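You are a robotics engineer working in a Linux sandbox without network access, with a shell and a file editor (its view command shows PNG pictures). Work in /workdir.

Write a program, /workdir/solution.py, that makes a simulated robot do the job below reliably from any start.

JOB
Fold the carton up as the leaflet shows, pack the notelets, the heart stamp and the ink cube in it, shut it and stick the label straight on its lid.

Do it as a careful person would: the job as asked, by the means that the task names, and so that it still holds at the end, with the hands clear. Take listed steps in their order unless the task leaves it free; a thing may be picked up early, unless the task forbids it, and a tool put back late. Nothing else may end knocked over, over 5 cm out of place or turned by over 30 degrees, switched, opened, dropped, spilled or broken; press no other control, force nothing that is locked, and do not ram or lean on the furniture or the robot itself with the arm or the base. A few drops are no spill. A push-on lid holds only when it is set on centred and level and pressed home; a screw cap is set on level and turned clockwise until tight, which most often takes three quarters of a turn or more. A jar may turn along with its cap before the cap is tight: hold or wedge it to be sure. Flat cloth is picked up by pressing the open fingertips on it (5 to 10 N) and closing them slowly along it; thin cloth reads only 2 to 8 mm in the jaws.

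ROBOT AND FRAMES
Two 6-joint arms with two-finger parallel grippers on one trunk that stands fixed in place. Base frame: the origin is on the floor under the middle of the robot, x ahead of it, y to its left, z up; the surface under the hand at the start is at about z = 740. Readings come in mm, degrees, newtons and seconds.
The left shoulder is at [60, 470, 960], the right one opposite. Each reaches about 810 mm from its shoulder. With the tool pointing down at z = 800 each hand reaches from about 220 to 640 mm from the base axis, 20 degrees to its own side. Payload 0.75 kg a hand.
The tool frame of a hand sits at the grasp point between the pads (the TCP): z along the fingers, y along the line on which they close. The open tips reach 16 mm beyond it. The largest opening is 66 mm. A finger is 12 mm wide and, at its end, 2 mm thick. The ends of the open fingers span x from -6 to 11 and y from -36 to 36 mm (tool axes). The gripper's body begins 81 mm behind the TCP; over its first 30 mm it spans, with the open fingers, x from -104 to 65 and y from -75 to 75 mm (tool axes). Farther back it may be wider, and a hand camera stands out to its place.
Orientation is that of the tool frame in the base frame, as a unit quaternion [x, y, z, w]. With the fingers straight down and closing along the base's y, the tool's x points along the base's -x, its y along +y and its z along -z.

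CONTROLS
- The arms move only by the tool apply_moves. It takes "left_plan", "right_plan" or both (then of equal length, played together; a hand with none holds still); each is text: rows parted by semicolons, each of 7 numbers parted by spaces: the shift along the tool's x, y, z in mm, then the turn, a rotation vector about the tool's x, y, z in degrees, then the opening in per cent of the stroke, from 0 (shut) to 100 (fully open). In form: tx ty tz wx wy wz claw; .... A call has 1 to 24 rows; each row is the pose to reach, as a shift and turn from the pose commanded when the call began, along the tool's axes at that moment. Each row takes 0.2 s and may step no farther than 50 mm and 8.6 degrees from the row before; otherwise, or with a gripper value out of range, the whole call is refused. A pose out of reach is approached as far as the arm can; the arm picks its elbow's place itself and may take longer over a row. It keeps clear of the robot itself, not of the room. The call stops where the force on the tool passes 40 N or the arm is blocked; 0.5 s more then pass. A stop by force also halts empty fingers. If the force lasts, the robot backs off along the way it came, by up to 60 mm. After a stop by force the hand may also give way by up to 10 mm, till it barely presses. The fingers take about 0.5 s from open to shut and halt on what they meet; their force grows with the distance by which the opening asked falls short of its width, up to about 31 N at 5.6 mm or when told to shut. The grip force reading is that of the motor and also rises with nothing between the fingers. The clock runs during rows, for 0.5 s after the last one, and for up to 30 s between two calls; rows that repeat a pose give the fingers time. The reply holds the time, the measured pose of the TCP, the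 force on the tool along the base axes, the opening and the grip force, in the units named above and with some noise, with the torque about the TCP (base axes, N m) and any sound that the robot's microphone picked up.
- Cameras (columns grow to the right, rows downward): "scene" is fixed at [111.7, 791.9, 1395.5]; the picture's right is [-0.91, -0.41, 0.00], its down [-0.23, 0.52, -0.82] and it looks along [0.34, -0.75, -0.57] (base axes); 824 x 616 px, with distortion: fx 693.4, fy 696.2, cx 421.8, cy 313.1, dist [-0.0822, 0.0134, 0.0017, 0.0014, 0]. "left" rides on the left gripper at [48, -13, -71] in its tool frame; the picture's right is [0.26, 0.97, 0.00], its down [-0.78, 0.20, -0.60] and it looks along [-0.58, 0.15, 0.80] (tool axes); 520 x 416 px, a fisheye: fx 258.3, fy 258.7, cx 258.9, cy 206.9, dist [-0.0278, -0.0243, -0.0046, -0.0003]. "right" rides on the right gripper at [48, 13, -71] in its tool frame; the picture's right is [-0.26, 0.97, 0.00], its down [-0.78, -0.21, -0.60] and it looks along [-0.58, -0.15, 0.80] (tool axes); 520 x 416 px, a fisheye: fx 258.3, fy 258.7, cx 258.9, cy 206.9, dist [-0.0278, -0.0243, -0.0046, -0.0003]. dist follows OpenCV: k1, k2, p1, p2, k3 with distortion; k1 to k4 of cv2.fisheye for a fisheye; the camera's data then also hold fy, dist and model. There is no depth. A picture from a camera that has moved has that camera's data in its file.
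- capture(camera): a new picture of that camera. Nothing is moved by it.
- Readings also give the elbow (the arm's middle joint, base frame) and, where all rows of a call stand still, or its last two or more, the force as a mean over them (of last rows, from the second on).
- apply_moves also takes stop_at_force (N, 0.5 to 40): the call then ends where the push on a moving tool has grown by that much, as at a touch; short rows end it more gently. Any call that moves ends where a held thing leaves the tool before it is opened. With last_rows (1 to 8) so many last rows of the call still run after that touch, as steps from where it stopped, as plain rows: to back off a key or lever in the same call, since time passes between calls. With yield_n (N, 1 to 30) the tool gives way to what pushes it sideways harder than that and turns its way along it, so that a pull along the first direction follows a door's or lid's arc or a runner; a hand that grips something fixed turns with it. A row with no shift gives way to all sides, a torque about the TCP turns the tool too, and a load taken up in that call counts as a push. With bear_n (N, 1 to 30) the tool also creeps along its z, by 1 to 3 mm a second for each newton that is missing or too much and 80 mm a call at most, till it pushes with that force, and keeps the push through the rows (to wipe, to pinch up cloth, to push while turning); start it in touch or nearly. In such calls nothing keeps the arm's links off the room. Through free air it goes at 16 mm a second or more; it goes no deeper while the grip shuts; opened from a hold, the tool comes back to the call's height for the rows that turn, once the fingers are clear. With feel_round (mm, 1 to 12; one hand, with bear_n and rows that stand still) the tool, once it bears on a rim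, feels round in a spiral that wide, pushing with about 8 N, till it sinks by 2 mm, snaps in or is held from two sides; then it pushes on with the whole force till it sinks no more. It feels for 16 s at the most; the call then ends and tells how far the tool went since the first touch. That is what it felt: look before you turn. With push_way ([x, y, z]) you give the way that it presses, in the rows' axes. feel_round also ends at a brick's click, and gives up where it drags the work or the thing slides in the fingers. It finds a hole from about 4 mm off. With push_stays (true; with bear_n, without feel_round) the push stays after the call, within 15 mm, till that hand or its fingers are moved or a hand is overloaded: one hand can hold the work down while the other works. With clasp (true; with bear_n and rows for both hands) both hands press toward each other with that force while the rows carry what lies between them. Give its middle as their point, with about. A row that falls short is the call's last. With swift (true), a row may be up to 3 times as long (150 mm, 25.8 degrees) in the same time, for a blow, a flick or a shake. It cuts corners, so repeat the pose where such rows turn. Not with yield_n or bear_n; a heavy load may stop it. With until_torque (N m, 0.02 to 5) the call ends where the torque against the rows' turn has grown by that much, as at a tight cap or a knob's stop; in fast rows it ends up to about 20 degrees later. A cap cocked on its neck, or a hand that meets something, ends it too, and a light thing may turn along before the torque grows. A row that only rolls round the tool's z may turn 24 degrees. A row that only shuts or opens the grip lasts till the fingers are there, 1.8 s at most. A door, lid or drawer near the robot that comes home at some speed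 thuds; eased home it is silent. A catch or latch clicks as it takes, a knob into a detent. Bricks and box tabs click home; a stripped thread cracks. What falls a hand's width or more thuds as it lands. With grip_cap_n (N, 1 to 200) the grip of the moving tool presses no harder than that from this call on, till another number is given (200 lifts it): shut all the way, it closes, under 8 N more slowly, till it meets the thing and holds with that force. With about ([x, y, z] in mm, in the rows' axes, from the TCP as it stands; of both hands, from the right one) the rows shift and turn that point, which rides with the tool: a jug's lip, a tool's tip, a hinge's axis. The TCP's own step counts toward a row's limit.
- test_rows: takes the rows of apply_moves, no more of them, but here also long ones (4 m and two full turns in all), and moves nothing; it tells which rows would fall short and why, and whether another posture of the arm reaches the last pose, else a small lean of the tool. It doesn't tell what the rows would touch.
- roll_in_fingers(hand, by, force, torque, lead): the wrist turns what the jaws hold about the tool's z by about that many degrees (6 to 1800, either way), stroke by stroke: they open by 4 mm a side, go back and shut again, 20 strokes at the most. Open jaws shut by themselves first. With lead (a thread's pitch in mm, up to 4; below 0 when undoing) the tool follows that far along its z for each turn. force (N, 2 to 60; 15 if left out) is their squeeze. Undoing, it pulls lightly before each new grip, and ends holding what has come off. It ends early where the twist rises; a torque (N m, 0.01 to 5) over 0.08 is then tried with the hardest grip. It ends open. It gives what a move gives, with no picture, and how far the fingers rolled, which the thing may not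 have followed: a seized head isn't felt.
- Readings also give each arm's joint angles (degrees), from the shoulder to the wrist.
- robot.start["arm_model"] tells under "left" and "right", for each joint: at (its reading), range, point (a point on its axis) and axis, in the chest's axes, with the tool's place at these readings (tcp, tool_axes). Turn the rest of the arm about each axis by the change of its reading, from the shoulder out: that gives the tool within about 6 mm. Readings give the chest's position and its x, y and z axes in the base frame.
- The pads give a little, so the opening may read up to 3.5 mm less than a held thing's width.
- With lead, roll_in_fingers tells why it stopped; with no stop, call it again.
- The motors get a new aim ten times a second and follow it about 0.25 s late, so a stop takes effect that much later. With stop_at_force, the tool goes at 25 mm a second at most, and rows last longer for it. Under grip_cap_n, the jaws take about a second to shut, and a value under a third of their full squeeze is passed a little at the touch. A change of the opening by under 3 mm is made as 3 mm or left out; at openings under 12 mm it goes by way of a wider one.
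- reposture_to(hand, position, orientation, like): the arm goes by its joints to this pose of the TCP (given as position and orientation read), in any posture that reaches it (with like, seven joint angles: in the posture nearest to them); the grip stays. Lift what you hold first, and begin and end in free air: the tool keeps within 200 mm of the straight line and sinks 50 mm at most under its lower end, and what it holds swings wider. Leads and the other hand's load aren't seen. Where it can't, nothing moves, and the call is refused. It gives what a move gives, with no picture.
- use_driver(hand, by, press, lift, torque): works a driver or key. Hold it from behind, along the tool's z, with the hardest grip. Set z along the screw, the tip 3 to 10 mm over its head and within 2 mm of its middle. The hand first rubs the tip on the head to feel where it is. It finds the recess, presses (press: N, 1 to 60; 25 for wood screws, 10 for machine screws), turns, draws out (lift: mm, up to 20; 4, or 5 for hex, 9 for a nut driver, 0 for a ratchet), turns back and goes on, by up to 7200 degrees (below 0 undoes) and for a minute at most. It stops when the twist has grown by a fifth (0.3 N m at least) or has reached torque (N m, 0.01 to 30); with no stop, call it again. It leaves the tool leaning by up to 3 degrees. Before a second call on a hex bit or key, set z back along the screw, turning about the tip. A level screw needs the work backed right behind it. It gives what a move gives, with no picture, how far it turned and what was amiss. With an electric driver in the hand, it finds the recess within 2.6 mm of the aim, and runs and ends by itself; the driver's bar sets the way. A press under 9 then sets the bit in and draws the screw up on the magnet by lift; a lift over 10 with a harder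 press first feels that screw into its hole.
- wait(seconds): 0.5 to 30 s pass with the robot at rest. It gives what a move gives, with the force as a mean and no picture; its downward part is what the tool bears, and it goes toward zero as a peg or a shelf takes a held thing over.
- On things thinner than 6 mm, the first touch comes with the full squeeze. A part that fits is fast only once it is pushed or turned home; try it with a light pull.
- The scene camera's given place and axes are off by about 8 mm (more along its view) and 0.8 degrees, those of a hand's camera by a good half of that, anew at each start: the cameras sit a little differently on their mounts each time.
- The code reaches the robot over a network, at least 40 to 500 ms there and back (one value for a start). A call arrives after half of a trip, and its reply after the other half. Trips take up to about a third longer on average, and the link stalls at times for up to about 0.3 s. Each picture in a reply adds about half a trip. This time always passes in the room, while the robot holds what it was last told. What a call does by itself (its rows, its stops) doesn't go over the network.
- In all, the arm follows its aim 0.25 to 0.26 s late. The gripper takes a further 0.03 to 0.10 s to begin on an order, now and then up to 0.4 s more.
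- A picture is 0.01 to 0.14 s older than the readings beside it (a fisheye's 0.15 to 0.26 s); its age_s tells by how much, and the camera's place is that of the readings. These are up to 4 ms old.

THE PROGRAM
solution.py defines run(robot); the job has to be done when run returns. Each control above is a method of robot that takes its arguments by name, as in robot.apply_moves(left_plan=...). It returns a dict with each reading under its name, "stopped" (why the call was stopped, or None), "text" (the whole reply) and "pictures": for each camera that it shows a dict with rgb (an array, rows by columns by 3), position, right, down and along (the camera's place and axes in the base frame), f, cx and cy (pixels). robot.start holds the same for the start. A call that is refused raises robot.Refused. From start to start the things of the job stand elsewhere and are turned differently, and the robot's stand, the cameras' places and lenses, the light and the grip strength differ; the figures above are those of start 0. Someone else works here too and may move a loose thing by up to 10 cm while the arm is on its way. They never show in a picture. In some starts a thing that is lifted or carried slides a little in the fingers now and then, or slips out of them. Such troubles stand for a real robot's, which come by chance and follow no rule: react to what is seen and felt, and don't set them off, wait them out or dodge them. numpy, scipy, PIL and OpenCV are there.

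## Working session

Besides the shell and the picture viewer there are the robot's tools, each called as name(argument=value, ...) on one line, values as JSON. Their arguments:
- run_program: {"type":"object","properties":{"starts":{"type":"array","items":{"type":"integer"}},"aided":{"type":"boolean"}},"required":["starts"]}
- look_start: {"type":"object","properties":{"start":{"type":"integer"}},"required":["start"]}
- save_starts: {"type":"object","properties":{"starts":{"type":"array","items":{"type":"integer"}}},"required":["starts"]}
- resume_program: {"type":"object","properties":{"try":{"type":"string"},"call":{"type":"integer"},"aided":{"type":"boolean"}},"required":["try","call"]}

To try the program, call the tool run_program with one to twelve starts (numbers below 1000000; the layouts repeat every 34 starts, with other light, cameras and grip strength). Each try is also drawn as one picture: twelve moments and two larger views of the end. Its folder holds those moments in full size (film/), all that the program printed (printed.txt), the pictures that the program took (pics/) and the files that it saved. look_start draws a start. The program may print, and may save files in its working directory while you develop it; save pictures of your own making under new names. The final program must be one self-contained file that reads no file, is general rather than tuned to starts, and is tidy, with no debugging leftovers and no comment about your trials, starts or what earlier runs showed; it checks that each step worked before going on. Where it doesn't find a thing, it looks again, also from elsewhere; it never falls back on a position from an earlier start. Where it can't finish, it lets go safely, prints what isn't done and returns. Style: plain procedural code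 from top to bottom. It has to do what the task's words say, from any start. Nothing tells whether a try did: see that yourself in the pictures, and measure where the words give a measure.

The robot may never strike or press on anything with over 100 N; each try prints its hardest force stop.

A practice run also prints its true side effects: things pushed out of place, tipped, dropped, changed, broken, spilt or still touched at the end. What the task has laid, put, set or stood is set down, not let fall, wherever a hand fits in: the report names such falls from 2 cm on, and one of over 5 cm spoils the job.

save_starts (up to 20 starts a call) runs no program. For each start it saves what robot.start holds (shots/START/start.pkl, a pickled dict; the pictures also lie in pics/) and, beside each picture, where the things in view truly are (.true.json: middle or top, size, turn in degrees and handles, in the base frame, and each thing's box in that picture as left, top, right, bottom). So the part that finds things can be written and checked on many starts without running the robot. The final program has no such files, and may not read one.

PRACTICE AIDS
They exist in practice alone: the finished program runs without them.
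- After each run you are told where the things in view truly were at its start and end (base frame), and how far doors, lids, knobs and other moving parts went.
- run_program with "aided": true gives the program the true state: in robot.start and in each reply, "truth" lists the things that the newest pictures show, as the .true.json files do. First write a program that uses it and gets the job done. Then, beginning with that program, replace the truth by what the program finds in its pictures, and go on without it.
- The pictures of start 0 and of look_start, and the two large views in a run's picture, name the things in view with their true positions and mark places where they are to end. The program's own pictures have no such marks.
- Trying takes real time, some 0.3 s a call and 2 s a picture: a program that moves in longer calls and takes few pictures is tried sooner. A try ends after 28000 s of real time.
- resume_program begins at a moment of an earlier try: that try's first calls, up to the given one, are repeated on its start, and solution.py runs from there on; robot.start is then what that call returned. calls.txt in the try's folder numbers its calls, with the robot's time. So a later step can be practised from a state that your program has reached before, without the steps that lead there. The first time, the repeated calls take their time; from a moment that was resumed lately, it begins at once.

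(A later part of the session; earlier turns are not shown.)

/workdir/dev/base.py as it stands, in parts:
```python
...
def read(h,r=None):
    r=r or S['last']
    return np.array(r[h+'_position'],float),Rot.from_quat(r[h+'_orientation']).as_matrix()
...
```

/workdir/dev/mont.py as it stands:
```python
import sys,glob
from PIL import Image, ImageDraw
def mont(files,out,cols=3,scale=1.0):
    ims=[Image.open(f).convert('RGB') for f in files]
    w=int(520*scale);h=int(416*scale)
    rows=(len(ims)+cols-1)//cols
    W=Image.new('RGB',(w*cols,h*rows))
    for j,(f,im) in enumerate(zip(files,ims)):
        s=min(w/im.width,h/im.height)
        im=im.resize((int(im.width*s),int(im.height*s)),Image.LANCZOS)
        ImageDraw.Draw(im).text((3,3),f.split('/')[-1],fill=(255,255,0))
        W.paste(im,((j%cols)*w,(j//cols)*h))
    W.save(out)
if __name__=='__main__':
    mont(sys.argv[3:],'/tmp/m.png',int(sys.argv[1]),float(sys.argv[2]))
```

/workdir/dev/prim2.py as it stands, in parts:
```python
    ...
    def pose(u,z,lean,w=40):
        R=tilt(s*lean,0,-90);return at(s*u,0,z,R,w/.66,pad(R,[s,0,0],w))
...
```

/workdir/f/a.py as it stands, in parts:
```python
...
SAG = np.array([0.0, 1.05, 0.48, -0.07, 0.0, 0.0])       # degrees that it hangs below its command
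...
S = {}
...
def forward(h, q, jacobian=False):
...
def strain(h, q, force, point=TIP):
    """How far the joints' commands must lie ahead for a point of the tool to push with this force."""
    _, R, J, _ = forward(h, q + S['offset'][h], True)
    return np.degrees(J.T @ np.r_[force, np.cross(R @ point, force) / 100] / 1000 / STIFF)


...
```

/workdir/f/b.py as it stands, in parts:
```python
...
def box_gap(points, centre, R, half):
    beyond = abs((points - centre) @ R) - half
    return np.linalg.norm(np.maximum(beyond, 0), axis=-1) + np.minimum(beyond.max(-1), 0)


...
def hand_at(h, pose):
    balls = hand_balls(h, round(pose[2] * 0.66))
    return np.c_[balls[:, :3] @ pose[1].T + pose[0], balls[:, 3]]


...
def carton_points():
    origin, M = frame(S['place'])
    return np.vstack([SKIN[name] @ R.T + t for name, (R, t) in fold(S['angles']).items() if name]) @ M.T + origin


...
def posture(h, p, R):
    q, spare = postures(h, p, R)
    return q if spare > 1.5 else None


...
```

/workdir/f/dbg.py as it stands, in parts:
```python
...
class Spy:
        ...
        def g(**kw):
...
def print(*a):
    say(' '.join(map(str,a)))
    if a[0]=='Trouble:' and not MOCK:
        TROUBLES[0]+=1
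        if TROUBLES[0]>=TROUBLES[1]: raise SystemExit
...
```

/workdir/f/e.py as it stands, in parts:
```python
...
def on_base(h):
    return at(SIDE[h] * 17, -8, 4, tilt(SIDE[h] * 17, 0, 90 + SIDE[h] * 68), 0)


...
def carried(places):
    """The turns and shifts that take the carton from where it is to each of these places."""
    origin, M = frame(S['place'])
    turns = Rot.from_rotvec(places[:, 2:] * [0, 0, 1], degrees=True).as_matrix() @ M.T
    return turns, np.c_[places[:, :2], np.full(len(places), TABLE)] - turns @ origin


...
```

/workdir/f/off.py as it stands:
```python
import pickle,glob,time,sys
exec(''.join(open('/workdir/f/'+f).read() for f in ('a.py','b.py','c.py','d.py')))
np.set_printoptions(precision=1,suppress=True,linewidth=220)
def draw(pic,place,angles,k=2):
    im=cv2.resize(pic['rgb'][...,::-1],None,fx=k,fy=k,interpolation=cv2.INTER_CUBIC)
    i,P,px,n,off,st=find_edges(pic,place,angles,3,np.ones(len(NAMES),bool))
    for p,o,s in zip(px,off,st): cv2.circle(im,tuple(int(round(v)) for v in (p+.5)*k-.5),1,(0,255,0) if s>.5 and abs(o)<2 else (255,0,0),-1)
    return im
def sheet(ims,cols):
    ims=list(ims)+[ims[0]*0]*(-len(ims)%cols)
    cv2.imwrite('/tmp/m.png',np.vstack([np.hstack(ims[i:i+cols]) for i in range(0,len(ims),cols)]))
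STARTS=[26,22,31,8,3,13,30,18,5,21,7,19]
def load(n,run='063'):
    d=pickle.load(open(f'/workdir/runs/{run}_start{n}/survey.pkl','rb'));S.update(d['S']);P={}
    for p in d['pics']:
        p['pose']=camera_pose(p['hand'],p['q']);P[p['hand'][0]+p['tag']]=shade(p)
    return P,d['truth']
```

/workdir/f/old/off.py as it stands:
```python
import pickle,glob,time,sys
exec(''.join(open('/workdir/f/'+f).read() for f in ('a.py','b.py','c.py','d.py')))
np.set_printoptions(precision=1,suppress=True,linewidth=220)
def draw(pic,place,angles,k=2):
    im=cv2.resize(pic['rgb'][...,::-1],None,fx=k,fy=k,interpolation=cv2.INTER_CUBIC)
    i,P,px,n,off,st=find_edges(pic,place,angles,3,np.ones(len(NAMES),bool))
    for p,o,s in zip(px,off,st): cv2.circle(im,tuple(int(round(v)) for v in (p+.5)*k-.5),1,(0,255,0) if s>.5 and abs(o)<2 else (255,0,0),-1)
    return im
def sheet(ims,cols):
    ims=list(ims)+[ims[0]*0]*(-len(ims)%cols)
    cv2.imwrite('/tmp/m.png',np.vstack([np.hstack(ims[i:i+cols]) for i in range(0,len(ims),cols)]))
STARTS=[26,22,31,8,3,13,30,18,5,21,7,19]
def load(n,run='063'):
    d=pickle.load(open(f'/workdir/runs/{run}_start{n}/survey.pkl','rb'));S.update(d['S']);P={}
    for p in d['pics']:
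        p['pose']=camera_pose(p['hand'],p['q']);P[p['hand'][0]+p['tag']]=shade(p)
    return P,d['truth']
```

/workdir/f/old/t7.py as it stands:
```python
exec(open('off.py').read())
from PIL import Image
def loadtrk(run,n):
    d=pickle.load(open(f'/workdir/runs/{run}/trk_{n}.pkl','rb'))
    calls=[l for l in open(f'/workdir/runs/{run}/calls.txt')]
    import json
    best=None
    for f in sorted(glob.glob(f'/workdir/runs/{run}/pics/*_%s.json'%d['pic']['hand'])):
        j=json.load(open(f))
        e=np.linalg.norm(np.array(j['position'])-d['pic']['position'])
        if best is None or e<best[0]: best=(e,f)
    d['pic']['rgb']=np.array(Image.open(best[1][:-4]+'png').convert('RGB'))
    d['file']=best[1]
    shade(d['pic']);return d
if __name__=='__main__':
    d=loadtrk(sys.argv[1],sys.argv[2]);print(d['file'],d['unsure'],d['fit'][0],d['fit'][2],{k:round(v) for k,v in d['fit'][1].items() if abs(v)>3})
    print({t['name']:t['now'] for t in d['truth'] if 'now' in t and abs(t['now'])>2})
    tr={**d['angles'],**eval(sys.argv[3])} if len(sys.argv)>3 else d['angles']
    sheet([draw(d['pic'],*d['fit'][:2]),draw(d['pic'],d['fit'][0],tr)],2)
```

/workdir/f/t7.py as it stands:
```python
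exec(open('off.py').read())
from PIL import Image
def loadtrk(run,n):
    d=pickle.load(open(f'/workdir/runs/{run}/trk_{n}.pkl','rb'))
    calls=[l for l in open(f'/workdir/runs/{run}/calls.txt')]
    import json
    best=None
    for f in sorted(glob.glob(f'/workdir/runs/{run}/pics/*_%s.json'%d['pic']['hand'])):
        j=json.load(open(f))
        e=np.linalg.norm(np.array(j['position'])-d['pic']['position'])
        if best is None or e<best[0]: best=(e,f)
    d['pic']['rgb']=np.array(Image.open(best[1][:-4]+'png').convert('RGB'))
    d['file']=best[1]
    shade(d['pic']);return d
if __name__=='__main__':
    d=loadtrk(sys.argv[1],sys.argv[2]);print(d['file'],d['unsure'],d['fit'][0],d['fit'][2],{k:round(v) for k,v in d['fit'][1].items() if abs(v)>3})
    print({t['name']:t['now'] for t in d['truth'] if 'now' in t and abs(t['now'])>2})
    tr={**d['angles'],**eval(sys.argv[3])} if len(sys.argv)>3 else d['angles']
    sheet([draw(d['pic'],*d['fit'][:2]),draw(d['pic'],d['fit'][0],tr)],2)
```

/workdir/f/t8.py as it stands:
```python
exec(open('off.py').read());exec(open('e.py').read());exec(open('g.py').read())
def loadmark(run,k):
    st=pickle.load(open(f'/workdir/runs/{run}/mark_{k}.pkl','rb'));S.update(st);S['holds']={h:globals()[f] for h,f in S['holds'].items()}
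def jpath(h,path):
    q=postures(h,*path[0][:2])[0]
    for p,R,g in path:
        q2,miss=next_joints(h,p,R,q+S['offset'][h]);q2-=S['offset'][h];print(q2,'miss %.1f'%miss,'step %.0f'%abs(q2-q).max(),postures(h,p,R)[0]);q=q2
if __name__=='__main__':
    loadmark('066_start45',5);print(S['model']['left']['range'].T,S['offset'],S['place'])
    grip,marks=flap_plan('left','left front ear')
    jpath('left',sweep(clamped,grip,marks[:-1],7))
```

```bash
cd /workdir/runs; grep -h "pinch" 076_start*/log.txt | sed "s/[][']//g" | grep -v travel | sed -E 's/  +/ /g' | awk '{print}' | wc -l; for r in 79 81 94 76 90; do echo == $r; grep -A1 "'pinch', 'press'" 076_start$r/log.txt | sed "s/[][']//g" | sed -E 's/  +/ /g; s/ (ba|fr|li|lbe|rbe|lw|rw|tu)=-?[0-9]+//g' | cut -c1-220 | grep -v "^--" | awk 'NR%2==0'; done
```

```text
241
== 79
 81 raise_wall, lift_edge, pinch l-85.5 62.2 -0. e 1.8 -1.1 0. w55.4 g10 f 6. -4. 17. r144.6 -0.4 3.1 e 3.6 -1.8 -2.4 w66.0 g0 f 1. 2. 16. 
 134 raise_wall, lift_edge, pinch l-85.2 -70.8 -0.1 e 2.2 -1. -0.1 w56.2 g9 f 1. -3. 14. r142.2 -0.3 3.3 e 1.3 -1.4 -1.5 w66.0 g0 f 2. 2. 17. 
 320 raise_side, lift_edge, pinch l-16.7 -9.2 2.1 e-2.4 -2.3 -2.5 w0.0 g17 f 5. -6. 16. r153.7 2.5 0.5 e-1.8 -1.3 -0. w50.2 g10 f 2. 4. 16. lfe=82 rfe=82
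 355 raise_side, lift_edge, pinch l-152.7 1.8 0.1 e 2.2 -1. 0.1 w52.8 g10 f-1. -1. 15. r16.3 -8.7 2.2 e 2.2 -2.1 -2.6 w0.0 g15 f 5. 7. 17. rfe=82 ro=43 lfe=82
== 81
 100 raise_wall, lift_edge, pinch l-84. 61.4 -2.2 e 3.3 -0.3 -0.1 w58.2 g10 f 0. -1. 15. r143.9 -0.7 2.8 e 2.9 -1.8 -2.5 w65.9 g1 f 3. 3. 16. 
 153 raise_wall, lift_edge, pinch l-84. -69.6 -1.8 e 3.5 -0.5 -0.2 w57.3 g9 f-0. -2. 14. r144.4 0.9 2.7 e 2.4 -1.5 -1.1 w66.0 g0 f 7. 6. 17. 
 355 raise_side, lift_edge, pinch l-16.7 -7.2 0.4 e-3.8 -3.1 -3.3 w0.0 g20 f 6. -7. 17. r152.4 2.5 -0.5 e-2.1 -0.5 0. w55.2 g9 f 3. 3. 18. lfe=82 rfe=82
 406 raise_side, lift_edge, pinch l-152.7 4.2 -1.8 e 3. -0.6 0.2 w53.0 g10 f 2. -2. 15. r18.3 -7.9 1.7 e 2.5 -2.3 -2.2 w0.0 g19 f 4. 4. 17. rfe=84 ro=43 lfe=82
== 94
 78 raise_wall, lift_edge, pinch l-141.2 -0.5 3.6 e-2.1 -1.6 -2.7 w66.1 g0 f 4. -5. 18. r85.8 61.7 -1.8 e-3.1 -1.4 0.1 w54.3 g9 f-1. 1. 14. 
 87 raise_wall, lift_edge, pinch l-140. -0.8 3.5 e-2.3 -1.8 -2.8 w66.1 g0 f 4. -2. 18. r88.9 62.4 -1.8 e 0.2 -0.9 -0.2 w44.8 g6 f-2. -1. 15.
 95 raise_wall, lift_edge, pinch l-140.3 -0.6 3.3 e-2.8 -1.8 -3. w66.1 g0 f 2. -3. 17. r85.4 60.2 -1.4 e-1.9 -0.9 -0.2 w52.9 g10 f 3. 4. 16.
 148 raise_wall, lift_edge, pinch l-146. -0.5 3.8 e-3.7 -1.7 -1.5 w66.1 g0 f 5. -4. 17. r 86. -71.9 -0.8 e-4.3 -0.8 0.1 w52.6 g9 f 1. 3. 13. 
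 342 raise_side, lift_edge, pinch l-17.3 -9.9 2.7 e-3.4 -2.5 -3. w0.0 g16 f 1. -1. 18. r152.9 -0.2 -1.2 e-2.3 -1.4 -0.2 w52.1 g10 f 6. 6. 14. lfe=82 rfe=83
 377 raise_side, lift_edge, pinch l-153.5 1.2 0.6 e 2.7 -2. 0.4 w51.5 g10 f 2. -2. 12. r17.2 -8.4 1.1 e 4.9 -3.9 -4.8 w0.0 g17 f 3. 4. 17. rfe=83 ro=44 lfe=82
== 76
 235 raise_wall, lift_edge, pinch l-86.1 61.5 0.6 e 0.7 -0.6 0.1 w57.1 g9 f-2. 2. 18. r145. 1.7 4.2 e 3.7 -1.8 -2.3 w66.0 g0 f 3. 4. 12. 
 288 raise_wall, lift_edge, pinch l-86.5 -69.8 0.4 e 1.6 -0.8 -0.2 w57.1 g9 f 2. -1. 15. r143.2 0.6 4.9 e 1.8 -1.3 -1. w66.0 g0 f 4. 3. 16. 
 487 raise_side, lift_edge, pinch l-15.9 -8.5 2.5 e-2.5 -2.3 -2.7 w0.0 g26 f 1. -2. 15. r155.7 4.8 1.2 e-1.5 -1.3 -0. w47.5 g10 f 4. 6. 15. lfe=82 rfe=80
 495 raise_side, lift_edge, pinch l-15.9 -6.6 2.5 e-2.9 -2.5 -2.7 w0.0 g26 f 2. -2. 14. r157.6 2.8 1.3 e 0.6 -0.9 -0.3 w44.4 g6 f 3. 4. 15. lfe=82 rfe=80
 503 raise_side, lift_edge, pinch l-15.8 -7.4 2.5 e-3. -2.6 -2.7 w0.0 g26 f 1. -2. 16. r154. 1.8 1.4 e-2.4 -1.7 0.1 w50.6 g9 f 3. 8. 13. lfe=82 rfe=80
 553 raise_side, lift_edge, pinch l-153.6 2.2 0.3 e 0. 0.2 -0.1 w52.6 g9 f-1. 1. 17. r16.5 -6.5 2.8 e 4. 0.2 -1.7 w0.0 g26 f 3. 6. 17. rfe=84 ro=40 lfe=82
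== 90
 81 raise_wall, lift_edge, pinch l-144.8 0.9 2.2 e-5. -0.8 -2.3 w65.9 g0 f 2. -7. 18. r89.3 64.5 1.5 e2.6 0.3 0. w48.6 g8 f-2. -2. 18. 
 89 raise_wall, lift_edge, pinch l-145.5 1.3 2.1 e-5.5 -1.2 -2.4 w65.9 g0 f 3. -6. 19. r95.7 63.3 1.4 e 8.6 0.2 -0.6 w43.8 g6 f 2. -3. 16. 
 97 raise_wall, lift_edge, pinch l-145.3 1.2 2.1 e-5.6 -1.2 -2.4 w65.9 g0 f 2. -6. 18. r84.2 62.6 1.4 e-1.6 -0.2 0.1 w57.1 g9 f 3. 2. 15. 
 150 raise_wall, lift_edge, pinch l-146.7 0.1 1.9 e-5.7 0.5 -3.1 w65.9 g0 f 2. -6. 20. r 89.7 -69.7 1.6 e 4.1 -0.3 -0.2 w48.6 g9 f 1. -2. 10. 
 172 raise_wall, lift_edge, pinch l-146.5 -0.1 2.3 e-6.4 0.4 -2.7 w65.9 g0 f 1. -5. 20. r 89.1 -68.7 1.4 e 4.2 -0. -0.2 w50.4 g8 f 1. -3. 17. 
 453 raise_side, lift_edge, pinch l-18.6 -7.3 1.3 e-4.4 0.4 -3.4 w0.0 g23 f 3. -5. 18. r157.5 3.6 1.3 e 4.6 0.2 -0.3 w43.5 g4 f-1. -2. 18. lfe=84 rfe=83
 461 raise_side, lift_edge, pinch l-19.4 -8.1 1.2 e-5. 0.5 -3.5 w0.0 g24 f 3. -4. 20. r163.4 2.1 1.2 e10.8 0.4 -0.6 w43.8 g6 f 5. -2. 16. lfe=84 rfe=83
 469 raise_side, lift_edge, pinch l-19.3 -7.4 1.2 e-5.2 0.4 -3.5 w0.0 g24 f 0. -4. 20. r152.9 2.9 1.1 e 2.6 0. -0.3 w51.0 g10 f 3. 0. 16. lfe=84 rfe=83
```

```bash
cd /workdir/runs; cat > /tmp/p.py <<'E'
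import re,glob
for f in sorted(glob.glob('/workdir/runs/06[4-9]*/log.txt')+glob.glob('/workdir/runs/07*/log.txt')):
    L=open(f).read().splitlines()
    for i,l in enumerate(L):
        if "'pinch', 'press'" in l:
            out=[]
            def hand(l):
                m=re.findall(r'([lr])\[([^\]]*)\] e\[([^\]]*)\] w(\S+) g(\S+) f\[([^\]]*)\]',l)
                return {a[0]:a for a in m}
            h0=hand(l);h1=hand(L[i+1])
            h=[k for k in h0 if abs(float(h0[k][3])-float(h1[k][3]))>2]
            if not h: print('?',l);continue
            h=h[0];s=-1 if h=='l' else 1
            p0=[float(v) for v in h0[h][1].split()];p1=[float(v) for v in h1[h][1].split()]
            ws=[hand(x)[h][3] for x in L[i+1:i+5] if h in hand(x) and "'pinch', 'go'" not in x and 'pinch' in x]
            ang=[re.findall(r'\b[lr](?:fe|be|i|t|o)=-?\d+',x) for x in L[i+1:i+7] if 'pinch' in x or 'look' in x]
            ang=[[a for a in x if a[0]==h and int(a.split('=')[1])<70] for x in ang]
            print(f.split('/')[-2],l.split()[0],h,'u %.1f z %.1f du %+.1f'%(s*p0[0],p0[2],s*(p1[0]-p0[0])),ws,ang[-1])
E
python3 /tmp/p.py
```

```text
064_start45 99 l u 88.6 z -0.3 du -2.1 ['55.9', '52.1', '51.9'] ['lbe=20']
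064_start45 158 l u 88.1 z -0.4 du -0.9 ['54.3', '50.8', '50.7'] ['lfe=19']
064_start53 86 r u 88.5 z 0.9 du -1.1 ['55.6', '52.0', '51.6'] ['rbe=20']
064_start53 133 r u 88.6 z 0.5 du -0.8 ['56.0', '52.4', '52.0'] ['rfe=20']
064_start65 71 l u 87.2 z 0.1 du +0.7 ['53.6', '50.2', '50.2'] ['lbe=19']
066_start45 80 l u 87.8 z -0.3 du -0.7 ['55.4', '51.6', '41.0'] ['lbe=17']
066_start45 90 l u 89.6 z -0.1 du +0.6 ['44.2'] ['lbe=17']
066_start45 98 l u 89.6 z -0.2 du -4.4 ['55.0', '44.2'] ['lbe=36']
066_start45 150 l u 87.5 z -0.2 du -0.9 ['56.6', '52.3', '52.3'] ['lfe=21']
066_start47 99 l u 88.3 z -1.7 du -3.8 ['56.1', '50.7', '43.2'] ['lbe=17']
066_start47 109 l u 89.4 z -1.9 du -2.3 ['48.3'] ['lbe=17']
066_start47 160 l u 88.0 z -1.3 du -3.8 ['56.7', '51.0', '43.2'] ['lfe=17']
066_start56 80 r u 86.7 z 1.3 du +2.8 ['48.8'] []
066_start56 88 r u 87.4 z 1.7 du +9.4 ['44.7'] []
066_start56 96 r u 86.9 z 1.2 du -2.5 ['57.9', '53.5', '48.0'] ['rbe=19']
066_start56 149 r u 86.5 z 1.5 du +2.7 ['49.5', '47.1', '47.1'] ['rfe=17']
066_start65 77 l u 87.3 z -0.0 du +0.6 ['52.4', '49.4', '49.0'] ['lbe=18']
066_start65 130 l u 88.6 z 0.1 du +2.1 ['58.5', '42.2'] ['lfe=6']
066_start65 139 l u 88.1 z 0.5 du +3.2 ['47.1'] ['lfe=6']
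066_start65 161 l u 87.1 z 0.1 du -0.6 ['55.9', '50.9', '50.9'] ['lfe=24']
066_start65 421 r u 156.8 z 0.9 du -1.6 ['50.5', '49.8', '49.8'] ['ri=10']
066_start65 470 l u 154.1 z 0.0 du +1.1 ['49.8', '49.0', '49.0'] ['li=11']
076_start73 80 r u 87.9 z 1.8 du +2.0 ['46.5'] []
076_start73 88 r u 88.8 z 2.1 du +4.1 ['44.4'] []
076_start73 96 r u 88.3 z 1.5 du -2.3 ['55.3', '51.7', '49.1'] ['rbe=19']
076_start73 149 r u 87.2 z 2.1 du +3.7 ['48.2'] []
076_start73 171 r u 88.1 z 2.0 du +3.3 ['47.0'] []
076_start73 193 r u 87.2 z 2.2 du +3.4 ['48.6'] []
076_start73 229 r u 86.7 z 2.1 du +3.8 ['48.4'] []
076_start73 251 r u 87.6 z 2.0 du +3.2 ['48.4'] []
076_start73 273 r u 87.1 z 2.1 du +3.5 ['48.7'] []
076_start73 309 r u 87.9 z 1.5 du +2.5 ['49.0'] []
076_start73 331 r u 88.0 z 2.0 du +3.0 ['48.3'] []
076_start73 353 r u 87.7 z 1.9 du +2.8 ['48.9'] []
076_start76 234 l u 86.8 z 0.4 du -0.7 ['57.1', '52.8', '52.8'] ['lbe=21']
076_start76 287 l u 88.1 z 0.6 du -1.6 ['57.1', '52.8', '52.8'] ['lfe=21']
076_start76 486 r u 157.1 z 1.2 du -1.4 ['47.5'] []
076_start76 494 r u 157.2 z 1.5 du +0.4 ['44.4'] []
076_start76 502 r u 156.7 z 1.3 du -2.7 ['50.6', '48.5', '48.5'] ['ri=11']
076_start76 552 l u 153.6 z 0.4 du -0.0 ['52.6', '51.1', '51.1'] ['li=9']
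076_start79 80 l u 87.5 z -0.1 du -2.0 ['55.4', '51.5', '51.5'] ['lbe=20']
076_start79 133 l u 87.5 z -0.0 du -2.3 ['56.2', '52.3', '52.3'] ['lfe=20']
076_start79 319 r u 155.7 z 0.5 du -2.0 ['50.2', '47.8', '47.8'] ['ri=10']
076_start79 354 l u 155.0 z -0.0 du -2.3 ['52.8', '51.2', '51.0'] ['li=10']
076_start81 99 l u 87.3 z -2.2 du -3.3 ['58.2', '53.7', '53.2'] ['lbe=21']
076_start81 152 l u 87.8 z -1.6 du -3.8 ['57.3', '52.9', '52.8'] ['lfe=21']
076_start81 354 r u 154.4 z -0.5 du -2.0 ['55.2', '53.0', '52.9'] ['ri=8']
076_start81 405 l u 155.7 z -2.0 du -3.0 ['53.0', '51.4', '51.4'] ['li=10']
076_start90 80 r u 86.7 z 1.5 du +2.6 ['48.6'] []
076_start90 88 r u 87.1 z 1.9 du +8.6 ['43.8'] []
076_start90 96 r u 85.8 z 1.3 du -1.6 ['57.1', '53.0', '50.9'] ['rbe=20']
076_start90 149 r u 85.5 z 1.7 du +4.2 ['48.6'] []
076_start90 171 r u 85.0 z 1.6 du +4.1 ['50.4', '47.8', '47.8'] ['rfe=18']
076_start90 452 r u 152.9 z 1.6 du +4.6 ['43.5'] []
076_start90 460 r u 152.7 z 1.7 du +10.7 ['43.8'] []
076_start90 468 r u 150.3 z 1.3 du +2.6 ['51.0', '49.0', '48.6'] ['ri=10']
076_start94 77 r u 89.2 z -2.0 du -3.4 ['54.3', '41.2'] ['rbe=16']
076_start94 86 r u 89.1 z -1.5 du -0.2 ['44.8'] ['rbe=16']
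076_start94 94 r u 87.7 z -1.3 du -2.3 ['52.9', '46.8', '46.5'] ['rbe=30']
076_start94 147 r u 90.6 z -1.0 du -4.6 ['52.6', '48.7', '46.8'] ['rfe=17']
076_start94 341 r u 155.6 z -1.1 du -2.7 ['52.1', '49.3', '48.4'] ['ri=11']
076_start94 376 l u 156.4 z 0.3 du -2.9 ['51.5', '49.8', '49.8'] ['li=11']
```

```bash
cd /workdir/f; python3 t7.py 076_start76 702 "{'left wing':85,'lid':-18}"
```

```text
/workdir/runs/076_start76/pics/763_left.json {'lid': (-55, 15), 'left wing': (-15, 100)} [367.  -14.2 -90.8] 0.7876344086021505 {'front': 92, 'back': 89, 'lid': -17, 'left front ear': 83, 'left back ear': 80, 'left outer': 89, 'left top': 86, 'left inner': 91, 'left wing': 32, 'right front ear': 83, 'right back ear': 82, 'right outer': 87, 'right top': 86, 'right inner': 90, 'right wing': 86}
{'carton right wall top': 95.1, 'carton right front ear': 89.4, 'carton right inner wall': 85.5, 'carton right outer wall': 89.5, 'carton right back ear': 89.4, 'carton right lid wing': 84.0, 'carton front wall': 89.8, 'carton back wall': 90.5, 'carton lid': -17.9, 'carton left lid wing': 84.9}
```

View /tmp/m.png

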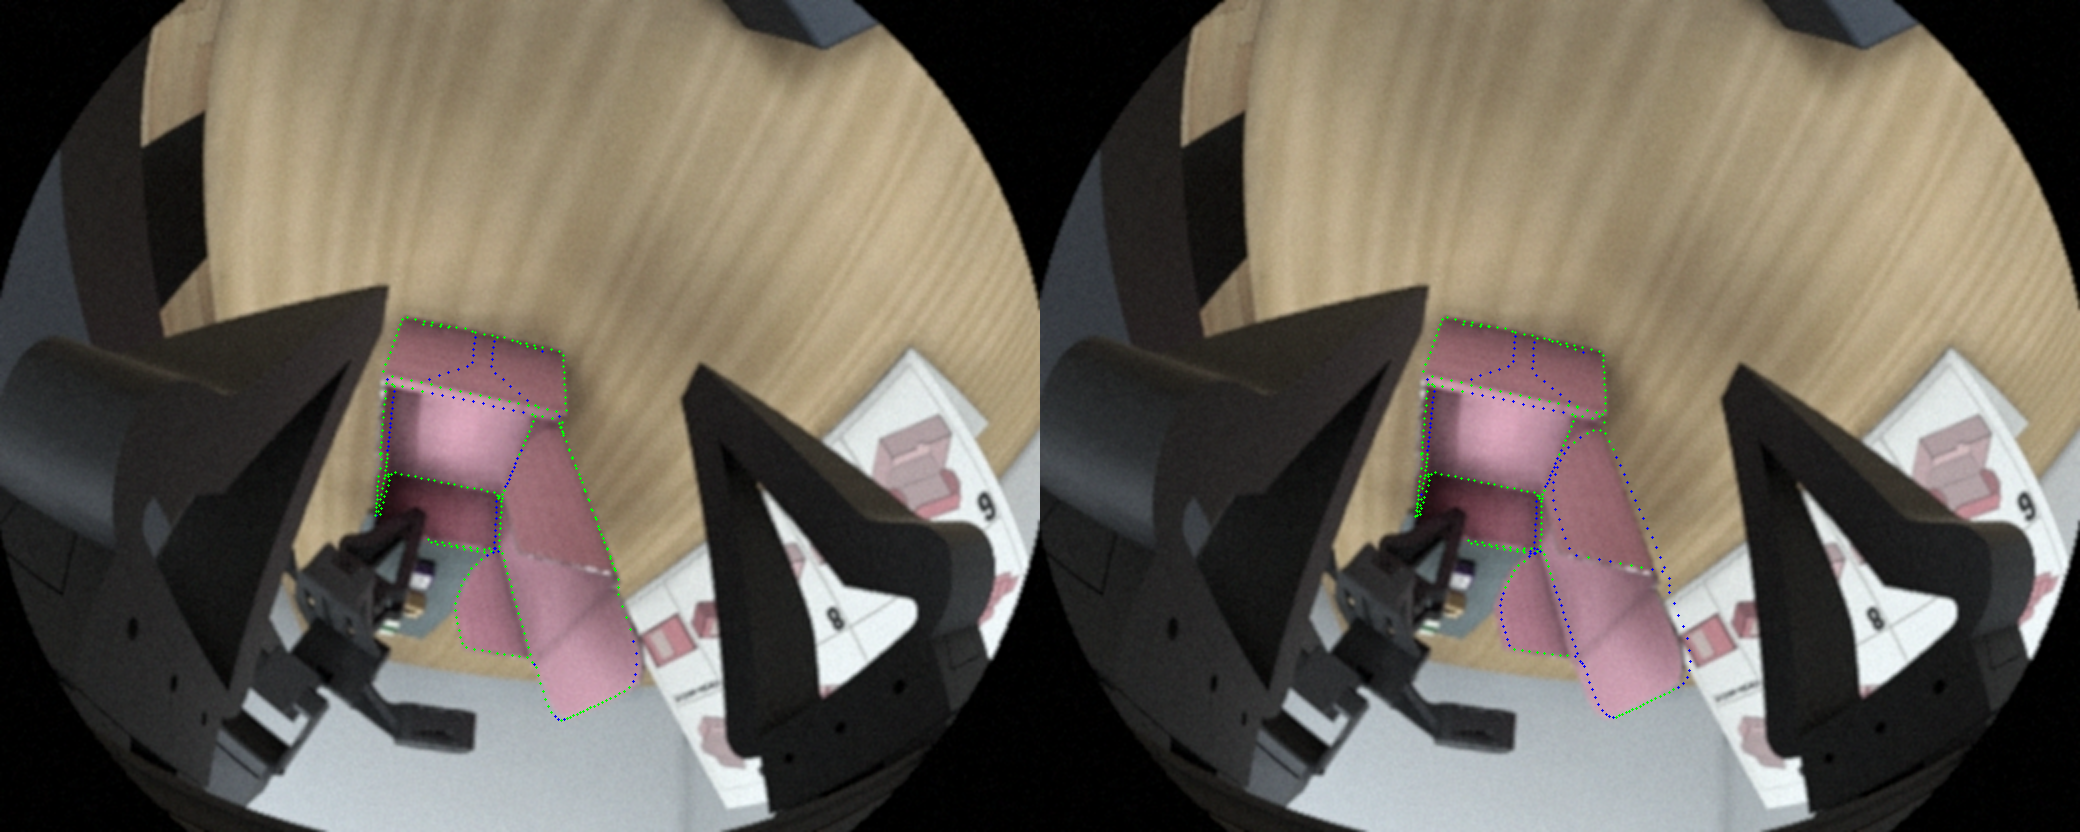

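```bash
cd /workdir/runs; /workdir/f/lg 076_start90 486 548; grep -rn "robot's body" */log.txt */printed.txt 2>/dev/null | cut -c1-170 | sort -u | head -20
```

```text
 487 drag, release, press l-17.6 -10. 1.5 e0.2 0.1 0.2 w0.0 g24 f 1. -2. 0. ri=12 li=-41
 488 drag, drag, release l-19. -10.9 58.1 e-1.5 -1. -3.4 w0.0 g23 f 0. -1. -5. li=-40 ri=12
 489 release, visit, travel ri=12 ro=42
 490 touch, visit, travel ri=12 ro=42
 491 drag, touch, travel ri=12 li=-40
 493 r q0.92 333 -82 -61 e-1. -1.1 0.1 ri 0/12
 494 drag, touch, go l-33.4 -45.4 39.3 e-1.4 0.6 -0.7 w33.0 g0 f-4. 10. 2. ri=12 li=-40
 495 drag, touch, go l-31.8 -45.4 32.5 e0.2 0.6 0.5 w33.0 g0 f1. 0. 2. ri=12 li=-40
 496 drag, touch, go l-32.8 -45.5 29.4 e-0.8 0.5 -2.6 w1.4 g19 f-3. 10. 3. ri=12 li=-40
 497 drag, touch, press l-32.4 -46.5 30.3 e 0.5 -1. 0.9 w1.4 g19 f 0. -2. 1. ri=12 li=-40
 498 drag, stand_aside, travel l-32.5 -46.3 29.9 e 0.3 -0.8 0.5 w1.4 g19 f-0. 1. 0. li=-40
 499 arrange, drag, drag l-85.7 -14.7 38.3 e 6.4 -47.6 8.4 w9.0 g19 f-13. -2. 7. lo=14 li=-39
 500 arrange, drag, drag l-85.9 -12.9 38.7 e 6.2 -45.8 8.8 w9.6 g19 f-12. -5. 6. lo=14 li=-39
 501 drag, release, press l 11.5 -56.1 38.2 e-1.1 0.7 -0.6 w1.4 g19 f-3. 6. -0. ba=82 ro=48
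 NOTE 501 stopped stopped in row 2 (left hand): the held thing left the tool; the commanded pose is now the measured one
 502 release, press, restate l 11.7 -56.9 38.8 e-0.8 -0. 0.1 w1.4 g18 f-3. 4. -1. ba=82 ro=48
 503 release, press, restate l 11.8 -56.7 39. e-0.7 0.1 0.3 w1.4 g18 f-1. 2. -1. ba=82 ro=48
 504 drag, drag, release l-37.7 -56.8 79.6 e-1.3 -0.1 -2.4 w36.5 g0 f 8. -10. -3. ba=82 li=-38
 505 release, visit, travel li=-38
 507 l q0.88 296 -65 -130 e-0.3 -0.1 0.1 
 drag 296. -65. -130. -> 332. -40. -130. l:wall cost 7
 508 touch, visit, travel ri=16 ro=48
 509 drag, touch, travel ri=16 ba=82 li=-38
 511 r q0.87 293 -70 -130 e-2.3 -4.9 -0.4 ri 0/16
 512 drag, touch, go l-33.4 -46.5 38.5 e-1.4 -0.5 -1.5 w32.5 g0 f 0. -0. 3. ba=82 ri=16 li=-38
 513 drag, touch, go l-33.2 -46.9 31.8 e-1.2 -0.9 -0.2 w32.5 g0 f 0. -2. 3. ba=82 ri=16
 514 drag, touch, go l-32.8 -47.4 29.7 e-0.8 -1.4 -2.3 w1.4 g19 f-1. 3. 5. ba=82 ri=16
 515 drag, touch, press l-33. -48.3 29.9 e-0.3 -0.9 0.2 w1.4 g18 f-2. 2. -0. ba=82 ri=16
 516 drag, stand_aside, travel l-33. -48.2 30.1 e-0.2 -0.7 0.3 w1.4 g19 f-1. 2. -0. ba=82 ro=47
 517 arrange, drag, drag l-78. -38.1 29.8 e 2.8 -0.3 -0.2 w1.4 g18 f 5. -10. -2. ba=82 ro=47
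 518 drag, release, press l-30.6 -48.6 29.8 e-0.4 -0.2 -0. w1.4 g18 f-2. 1. -2. ba=82 ro=47
 519 drag, drag, release l-77.5 -48.2 70.8 e-0.5 -0.2 -2.6 w36.5 g0 f 8. -10. -3. ba=82 li=-38
 520 release, visit, travel li=-38
 522 l q0.94 330 -37 -130 e-0.9 -0.8 -0.6 
 523 prepare, touch, travel li=-38 ri=16
 524 prepare, touch, travel r26.1 -7.7 75.4 e 1.7 0.5 -2.6 w0.0 g24 f-2. -2. 2. ba=82 ro=47 ri=16 li=-38
 526 l q0.94 331 -37 -130 e-0.5 -0.5 -0.2 ri 0/16
 527 prepare, touch, go r16.9 -9.1 13.9 e-0.1 -1.1 1.9 w0.0 g23 f-4. -5. 3. ba=82 ro=47 ri=16 li=-38
 528 prepare, touch, go r15.1 -8.5 5.2 e-1.9 -0.5 1.2 w0.0 g24 f-3. -5. 4. ba=82 ro=47 ri=16 li=-38
 529 prepare, touch, press r18.4 -7.8 3.1 e 3.4 0.7 -2.1 w0.0 g23 f1. 2. 9. ba=82 ro=46 ri=16 li=-38
 NOTE 529 right hand out of reach, approached as far as the arm can row 3 (row 3: the arm would meet the robots body; short by 4.0 mm and 1.0 degrees)
Trouble: a pose was out of reach
 530 back_off, press r18.5 -7.7 3. e 0.1 0.1 -0.1 w0.0 g24 f1. 2. 9. ba=82 ro=46 ri=16 li=-38
 531 back_off r18.5 -7.7 3. e 0.1 0.1 -0.1 w0.0 g24 f 2. 2. 10. ba=82 ro=46 ri=16 li=-38
 532 back_off, go r18.5 -7.7 3. e 0.1 0.1 -0.1 w0.0 g23 f 2. 1. 10. ba=82 ro=46 ri=16 li=-38
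 533 back_off, release, press r18.6 -7.7 3. e 0.1 -0. -0. w0.0 g23 f0. 0. 8. ba=82 ro=46 ri=16 li=-38
 534 back_off, release r27.6 -6.4 47.6 e 9. 1.4 -15.4 w0.0 g24 f-0. -0. -4. ba=82 ro=46 ri=16 li=-38
 535 release, visit, travel ri=16 ro=46 li=-38
 536 visit, travel, restate ri=16 ro=46 li=-38
 537 observe, visit, travel ri=16 ro=46
 538 visit, travel, restate ri=16 ro=46
 540 l q0.96 328 -41 -130 e-0.8 -0.9 -0.4 ri 0/16
 541 prepare, touch, travel r22.2 -9. 79. e-2.2 -0.8 0.9 w0.0 g24 f-4. -6. 2. ba=82 ro=46 li=-38 ri=16
 543 l q0.95 328 -41 -130 e-0.6 -0.5 -0.2 ri 0/16
 544 prepare, touch, go r16. -7.5 13.1 e-1. 0.5 1.1 w0.0 g23 f-3. -6. 3. ba=82 ro=46 ri=16 li=-38
 545 prepare, touch, go r15.5 -7.5 5.5 e-1.5 0.5 1.5 w0.0 g24 f-3. -6. 3. ba=82 ro=46 ri=16 li=-38
 546 prepare, touch, press r19.4 -6.7 3.2 e 3.9 0.8 -2.3 w0.0 g23 f1. 2. 7. ba=82 ro=46 ri=16 li=-38
 NOTE 546 right hand out of reach, approached as far as the arm can row 3 (row 3: the arm would meet the robots body; short by 6.0 mm and 1.0 degrees)
Trouble: a pose was out of reach
 547 back_off, press r19.5 -6.7 3.1 e 0.2 -0.1 -0.1 w0.0 g24 f1. 3. 8. ba=82 ro=46 ri=16 li=-38
 548 back_off r19.6 -6.6 3.1 e 0.2 0. -0.1 w0.0 g23 f2. 3. 7. ba=82 ro=46 ri=16 li=-38
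003_start0/printed.txt:129:{'stopped': None, 'text': "left hand would fall short: row 2 (row 2: the arm would meet the robot's body; short by 309.0 mm and 0.0 degrees; no
011_start1/printed.txt:10:HALT right None [('right hand out of reach, approached as far as the arm can', "row 1 (row 1: the arm would meet the robot's body; short by 15.0
011_start1/printed.txt:11:HALT right None [('right hand out of reach, approached as far as the arm can', "row 1 (row 1: the arm would meet the robot's body; short by 10.0
011_start1/printed.txt:12:HALT right None [('right hand out of reach, approached as far as the arm can', "row 1 (row 1: the arm would meet the robot's body; short by 6.0 
011_start1/printed.txt:13:HALT right None [('right hand out of reach, approached as far as the arm can', "row 1 (row 1: the arm would meet the robot's body; short by 12.0
011_start1/printed.txt:14:HALT right None [('right hand out of reach, approached as far as the arm can', "row 1 (row 1: the arm would meet the robot's body; short by 17.0
011_start1/printed.txt:15:HALT right None [('right hand out of reach, approached as far as the arm can', "row 1 (row 1: the arm would meet the robot's body; short by 8.0 
011_start1/printed.txt:16:HALT right None [('right hand out of reach, approached as far as the arm can', "row 1 (row 1: the arm would meet the robot's body; short by 26.0
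011_start1/printed.txt:17:HALT right None [('right hand out of reach, approached as far as the arm can', "row 1 (row 1: the arm would meet the robot's body; short by 4.0 
011_start1/printed.txt:3:HALT right None [('right hand out of reach, approached as far as the arm can', "row 2 (row 2: the arm would meet the robot's body; short by 7.0 m
011_start1/printed.txt:4:HALT right None [('right hand out of reach, approached as far as the arm can', "row 1 (row 1: the arm would meet the robot's body; short by 4.0 m
011_start1/printed.txt:5:HALT right None [('right hand out of reach, approached as far as the arm can', "row 2 (row 2: the arm would meet the robot's body; short by 6.0 m
011_start1/printed.txt:6:HALT right None [('right hand out of reach, approached as far as the arm can', "row 1 (row 1: the arm would meet the robot's body; short by 16.0 
011_start1/printed.txt:7:HALT right stopped in row 6 (right hand): the arm was blocked (hand on the robot's body); the commanded pose is now the measured one []
011_start1/printed.txt:8:HALT right None [('right hand out of reach, approached as far as the arm can', "row 1 (row 1: the arm would meet the robot's body; short by 11.0 
011_start1/printed.txt:9:HALT right None [('right hand out of reach, approached as far as the arm can', "row 1 (row 1: the arm would meet the robot's body; short by 9.0 m
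014_start11/printed.txt:10:HALT right None [('right hand out of reach, approached as far as the arm can', "row 7 (row 7: the arm would meet the robot's body; short by 8.0
014_start11/printed.txt:12:HALT right None [('right hand out of reach, approached as far as the arm can', "row 1 (row 1: the arm would meet the robot's body; short by 8.0
014_start11/printed.txt:1:HALT right None [('right hand out of reach, approached as far as the arm can', "row 7 (row 7: the arm would meet the robot's body; short by 5.0 
014_start11/printed.txt:2:HALT right None [('right hand out of reach, approached as far as the arm can', "row 1 (row 1: the arm would meet the robot's body; short by 7.0 
```

```bash
cd /workdir/runs; ls 076_start90 | grep -v "trk_\|top_\|mark_"; ls 076_start90/film; tail -3 076_start90/calls.txt | cut -c1-300
```

```text
calls.txt
film
film.png
log.txt
pics
printed.txt
solution.py
00_0s.png
01_37s.png
02_77s.png
03_115s.png
04_172s.png
05_240s.png
06_341s.png
07_470s.png
08_650s.png
09_766s.png
10_898s.png
11_1013s.png
576 1010.5 s apply_moves
577 1011.5 s apply_moves
578 1012.9 s apply_moves
```

```bash
cd /workdir/runs/076_start90; ls pics | grep png | tail -12 | tr '\n' ' '; python3 ../../dev/mont.py 3 0.8 film/09_766s.png film/10_898s.png film/11_1013s.png $(ls pics/*png | tail -9 | head -6); sed -n '495,503p' calls.txt
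```

```text
537_right.png 544_right.png 559_left.png 563_right.png 574_left.png 578_left.png 593_left.png 596_left.png 610_left.png 613_right.png 624_left.png 629_left.png 495 874.3 s apply_moves
496 877.2 s apply_moves
497 878.8 s apply_moves
498 883.1 s apply_moves
499 888.5 s apply_moves
500 890.0 s apply_moves
501 891.9 s apply_moves
502 892.7 s reposture_to
503 893.5 s reposture_to
```

View /tmp/m.png

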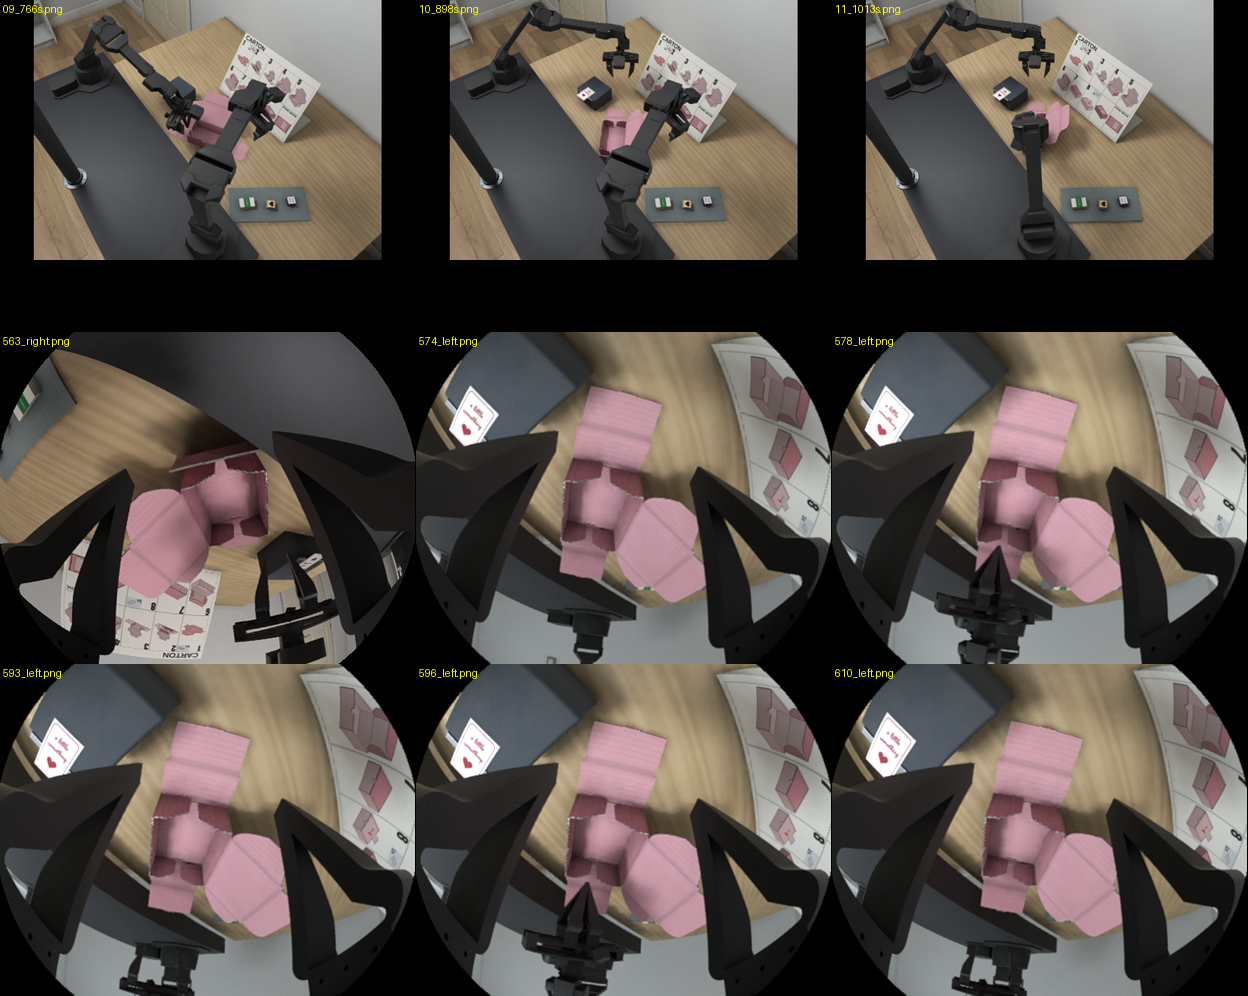

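```bash
cd /workdir/f; cat > t18.py <<'E'
exec(open("t8.py").read().rsplit("if __name__",1)[0])
loadmark('076_start90',10)
print({k:(v[0],v[2]) for k,v in S['things'].items()},S['table edge'])
start=S['place'].copy()
goal=np.array([332,-40,-130.])
pts=carton_points()
turns,shifts=carried(start+np.outer(np.linspace(0,1,21),goal-start))
for M,t in zip(turns,shifts):
    m=pts@M.T+t
    print({k:round(box_gap(m,*v).min()) for k,v in S['things'].items() if k in('feeder','leaflet','stand')},end=' ')
print()
for place in ([331,-37,-130.],[328,-41,-130.]):
    S['place']=np.array(place)
    h='right';pose=on_base(h);q=posture(h,*pose[:2])
    for f in (0,5,10,15,21):
        p,R=forward(h,q-SAG+strain(h,q,np.array([0,0,-f])))
        b=hand_at(h,(p,R,0));g=box_gap(b[:,:3],*S['things']['stand'])-b[:,3]
        print(f,p,g.min(),b[g.argmin()])
    b=hand_at(h,pose);g=box_gap(b[:,:3],*S['things']['stand'])-b[:,3];print('true',g.min(),b[g.argmin()],q,S['offset'][h])
E
python3 t18.py; sed -n 125,135p ../runs/003_start0/printed.txt | cut -c1-600
```

```text
{'stand': (array([-20.,   0., 633.]), array([ 200., 1000.,  200.])), 'board': (array([ 350., -465.,  720.]), array([ 70., 150.,  26.])), 'leaflet': (array([684.4, -78.5, 845.5]), array([215., 180.,  30.])), 'notelets': (array([ 281.9, -417.4,  755. ]), array([18., 28.,  9.])), 'heart stamp': (array([ 349.5, -475.8,  757. ]), array([15., 15., 11.])), 'ink cube': (array([ 423. , -508.8,  755.5]), array([17. , 17. ,  9.5])), 'feeder': (array([357.3, 185.1, 777.5]), array([60. , 59. , 37.5])), 'label': (array([310.1, 176.4, 815.2]), array([24. , 35. ,  0.2]))} 195.0
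{'stand': 37, 'leaflet': 146, 'feeder': 33} {'stand': 45, 'leaflet': 150, 'feeder': 22} {'stand': 54, 'leaflet': 154, 'feeder': 13} {'stand': 63, 'leaflet': 158, 'feeder': 10} {'stand': 72, 'leaflet': 162, 'feeder': 9} {'stand': 82, 'leaflet': 166, 'feeder': 9} {'stand': 91, 'leaflet': 169, 'feeder': 7} {'stand': 98, 'leaflet': 168, 'feeder': 5} {'stand': 103, 'leaflet': 162, 'feeder': 2} {'stand': 101, 'leaflet': 155, 'feeder': -1} {'stand': 95, 'leaflet': 145, 'feeder': -3} {'stand': 89, 'leaflet': 135, 'feeder': -3} {'stand': 83, 'leaflet': 126, 'feeder': -3} {'stand': 75, 'leaflet': 116, 'feeder': -3} {'stand': 67, 'leaflet': 108, 'feeder': -3} {'stand': 60, 'leaflet': 100, 'feeder': -3} {'stand': 53, 'leaflet': 92, 'feeder': -1} {'stand': 46, 'leaflet': 85, 'feeder': 2} {'stand': 40, 'leaflet': 78, 'feeder': 5} {'stand': 34, 'leaflet': 72, 'feeder': 9} {'stand': 28, 'leaflet': 66, 'feeder': 13} 
0 [311.2 -40.5 771.1] 16.743480900684453 [ 215.2 -106.5  860.7   28. ]
5 [308.5 -45.6 764.3] 12.75433510685479 [ 213.4 -109.6  856.3   28. ]
10 [305.8 -50.9 757.7] 8.953375536849869 [ 211.7 -112.8  852.    28. ]
15 [303.1 -56.2 751.2] 5.377026136574571 [ 209.9 -116.   847.9   28. ]
21 [299.7 -62.7 743.6] 1.4528196972881915 [ 207.7 -119.9  842.9   28. ]
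true 12.375891195274043 [ 214.7 -111.9  853.6   28. ] [  61.1   35.9  100.8   -8.6   25.8 -139.5] [-0.5  0.  -0.2  1.7  1.1 -1.3]
0 [308.2 -44.4 771. ] 14.375062929957359 [ 212.2 -110.5  860.6   28. ]
5 [305.5 -49.6 764.3] 10.360216493683588 [ 210.5 -113.6  856.3   28. ]
10 [302.9 -54.8 757.8] 6.51579172098819 [ 208.7 -116.8  852.2   28. ]
15 [300.2 -60.1 751.4] 2.8763075850677033 [ 206.9 -120.   848.1   28. ]
21 [296.8 -66.6 744. ] -1.1501098471491922 [ 204.8 -123.8  843.3   28. ]
true 9.828440217146877 [ 211.7 -115.9  853.6   28. ] [  61.2   35.3  102.2   -8.8   25.1 -139.2] [-0.5  0.  -0.2  1.7  1.1 -1.3]
right_joint angles: [36.6, 7.3, 0.0, 85.1, -0.1, 88.5, 36.4]
right_elbow: [138.0, -412.1, 1250.0]
chest position: [-0.1, -0.0, 959.9]
chest axes: [[1.0, 0.0, 0.0], [0.0, 1.0, 0.0], [0.0, 0.0, 1.0]]
{'stopped': None, 'text': "left hand would fall short: row 2 (row 2: the arm would meet the robot's body; short by 309.0 mm and 0.0 degrees; no clear posture reaches the last pose from here)", 'left hand would fall short': "row 2 (row 2: the arm would meet the robot's body; short by 309.0 mm and 0.0 degrees; no clear posture reaches the last pose from here)", 'truth': [{'name': 'carton', 'centre': [304.0, 48.0, 741.0], 'size': [151.0, 92.0, 2.0], 'yaw': -75.0, 'tilt': 0, 'foot_top_z': [740.0, 742.0]}, {'name': 'notelets', 'centre': [573.0, -256.0, 755.0], 'size': [36.0, 56.0, 18.0], 'yaw': 103
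```

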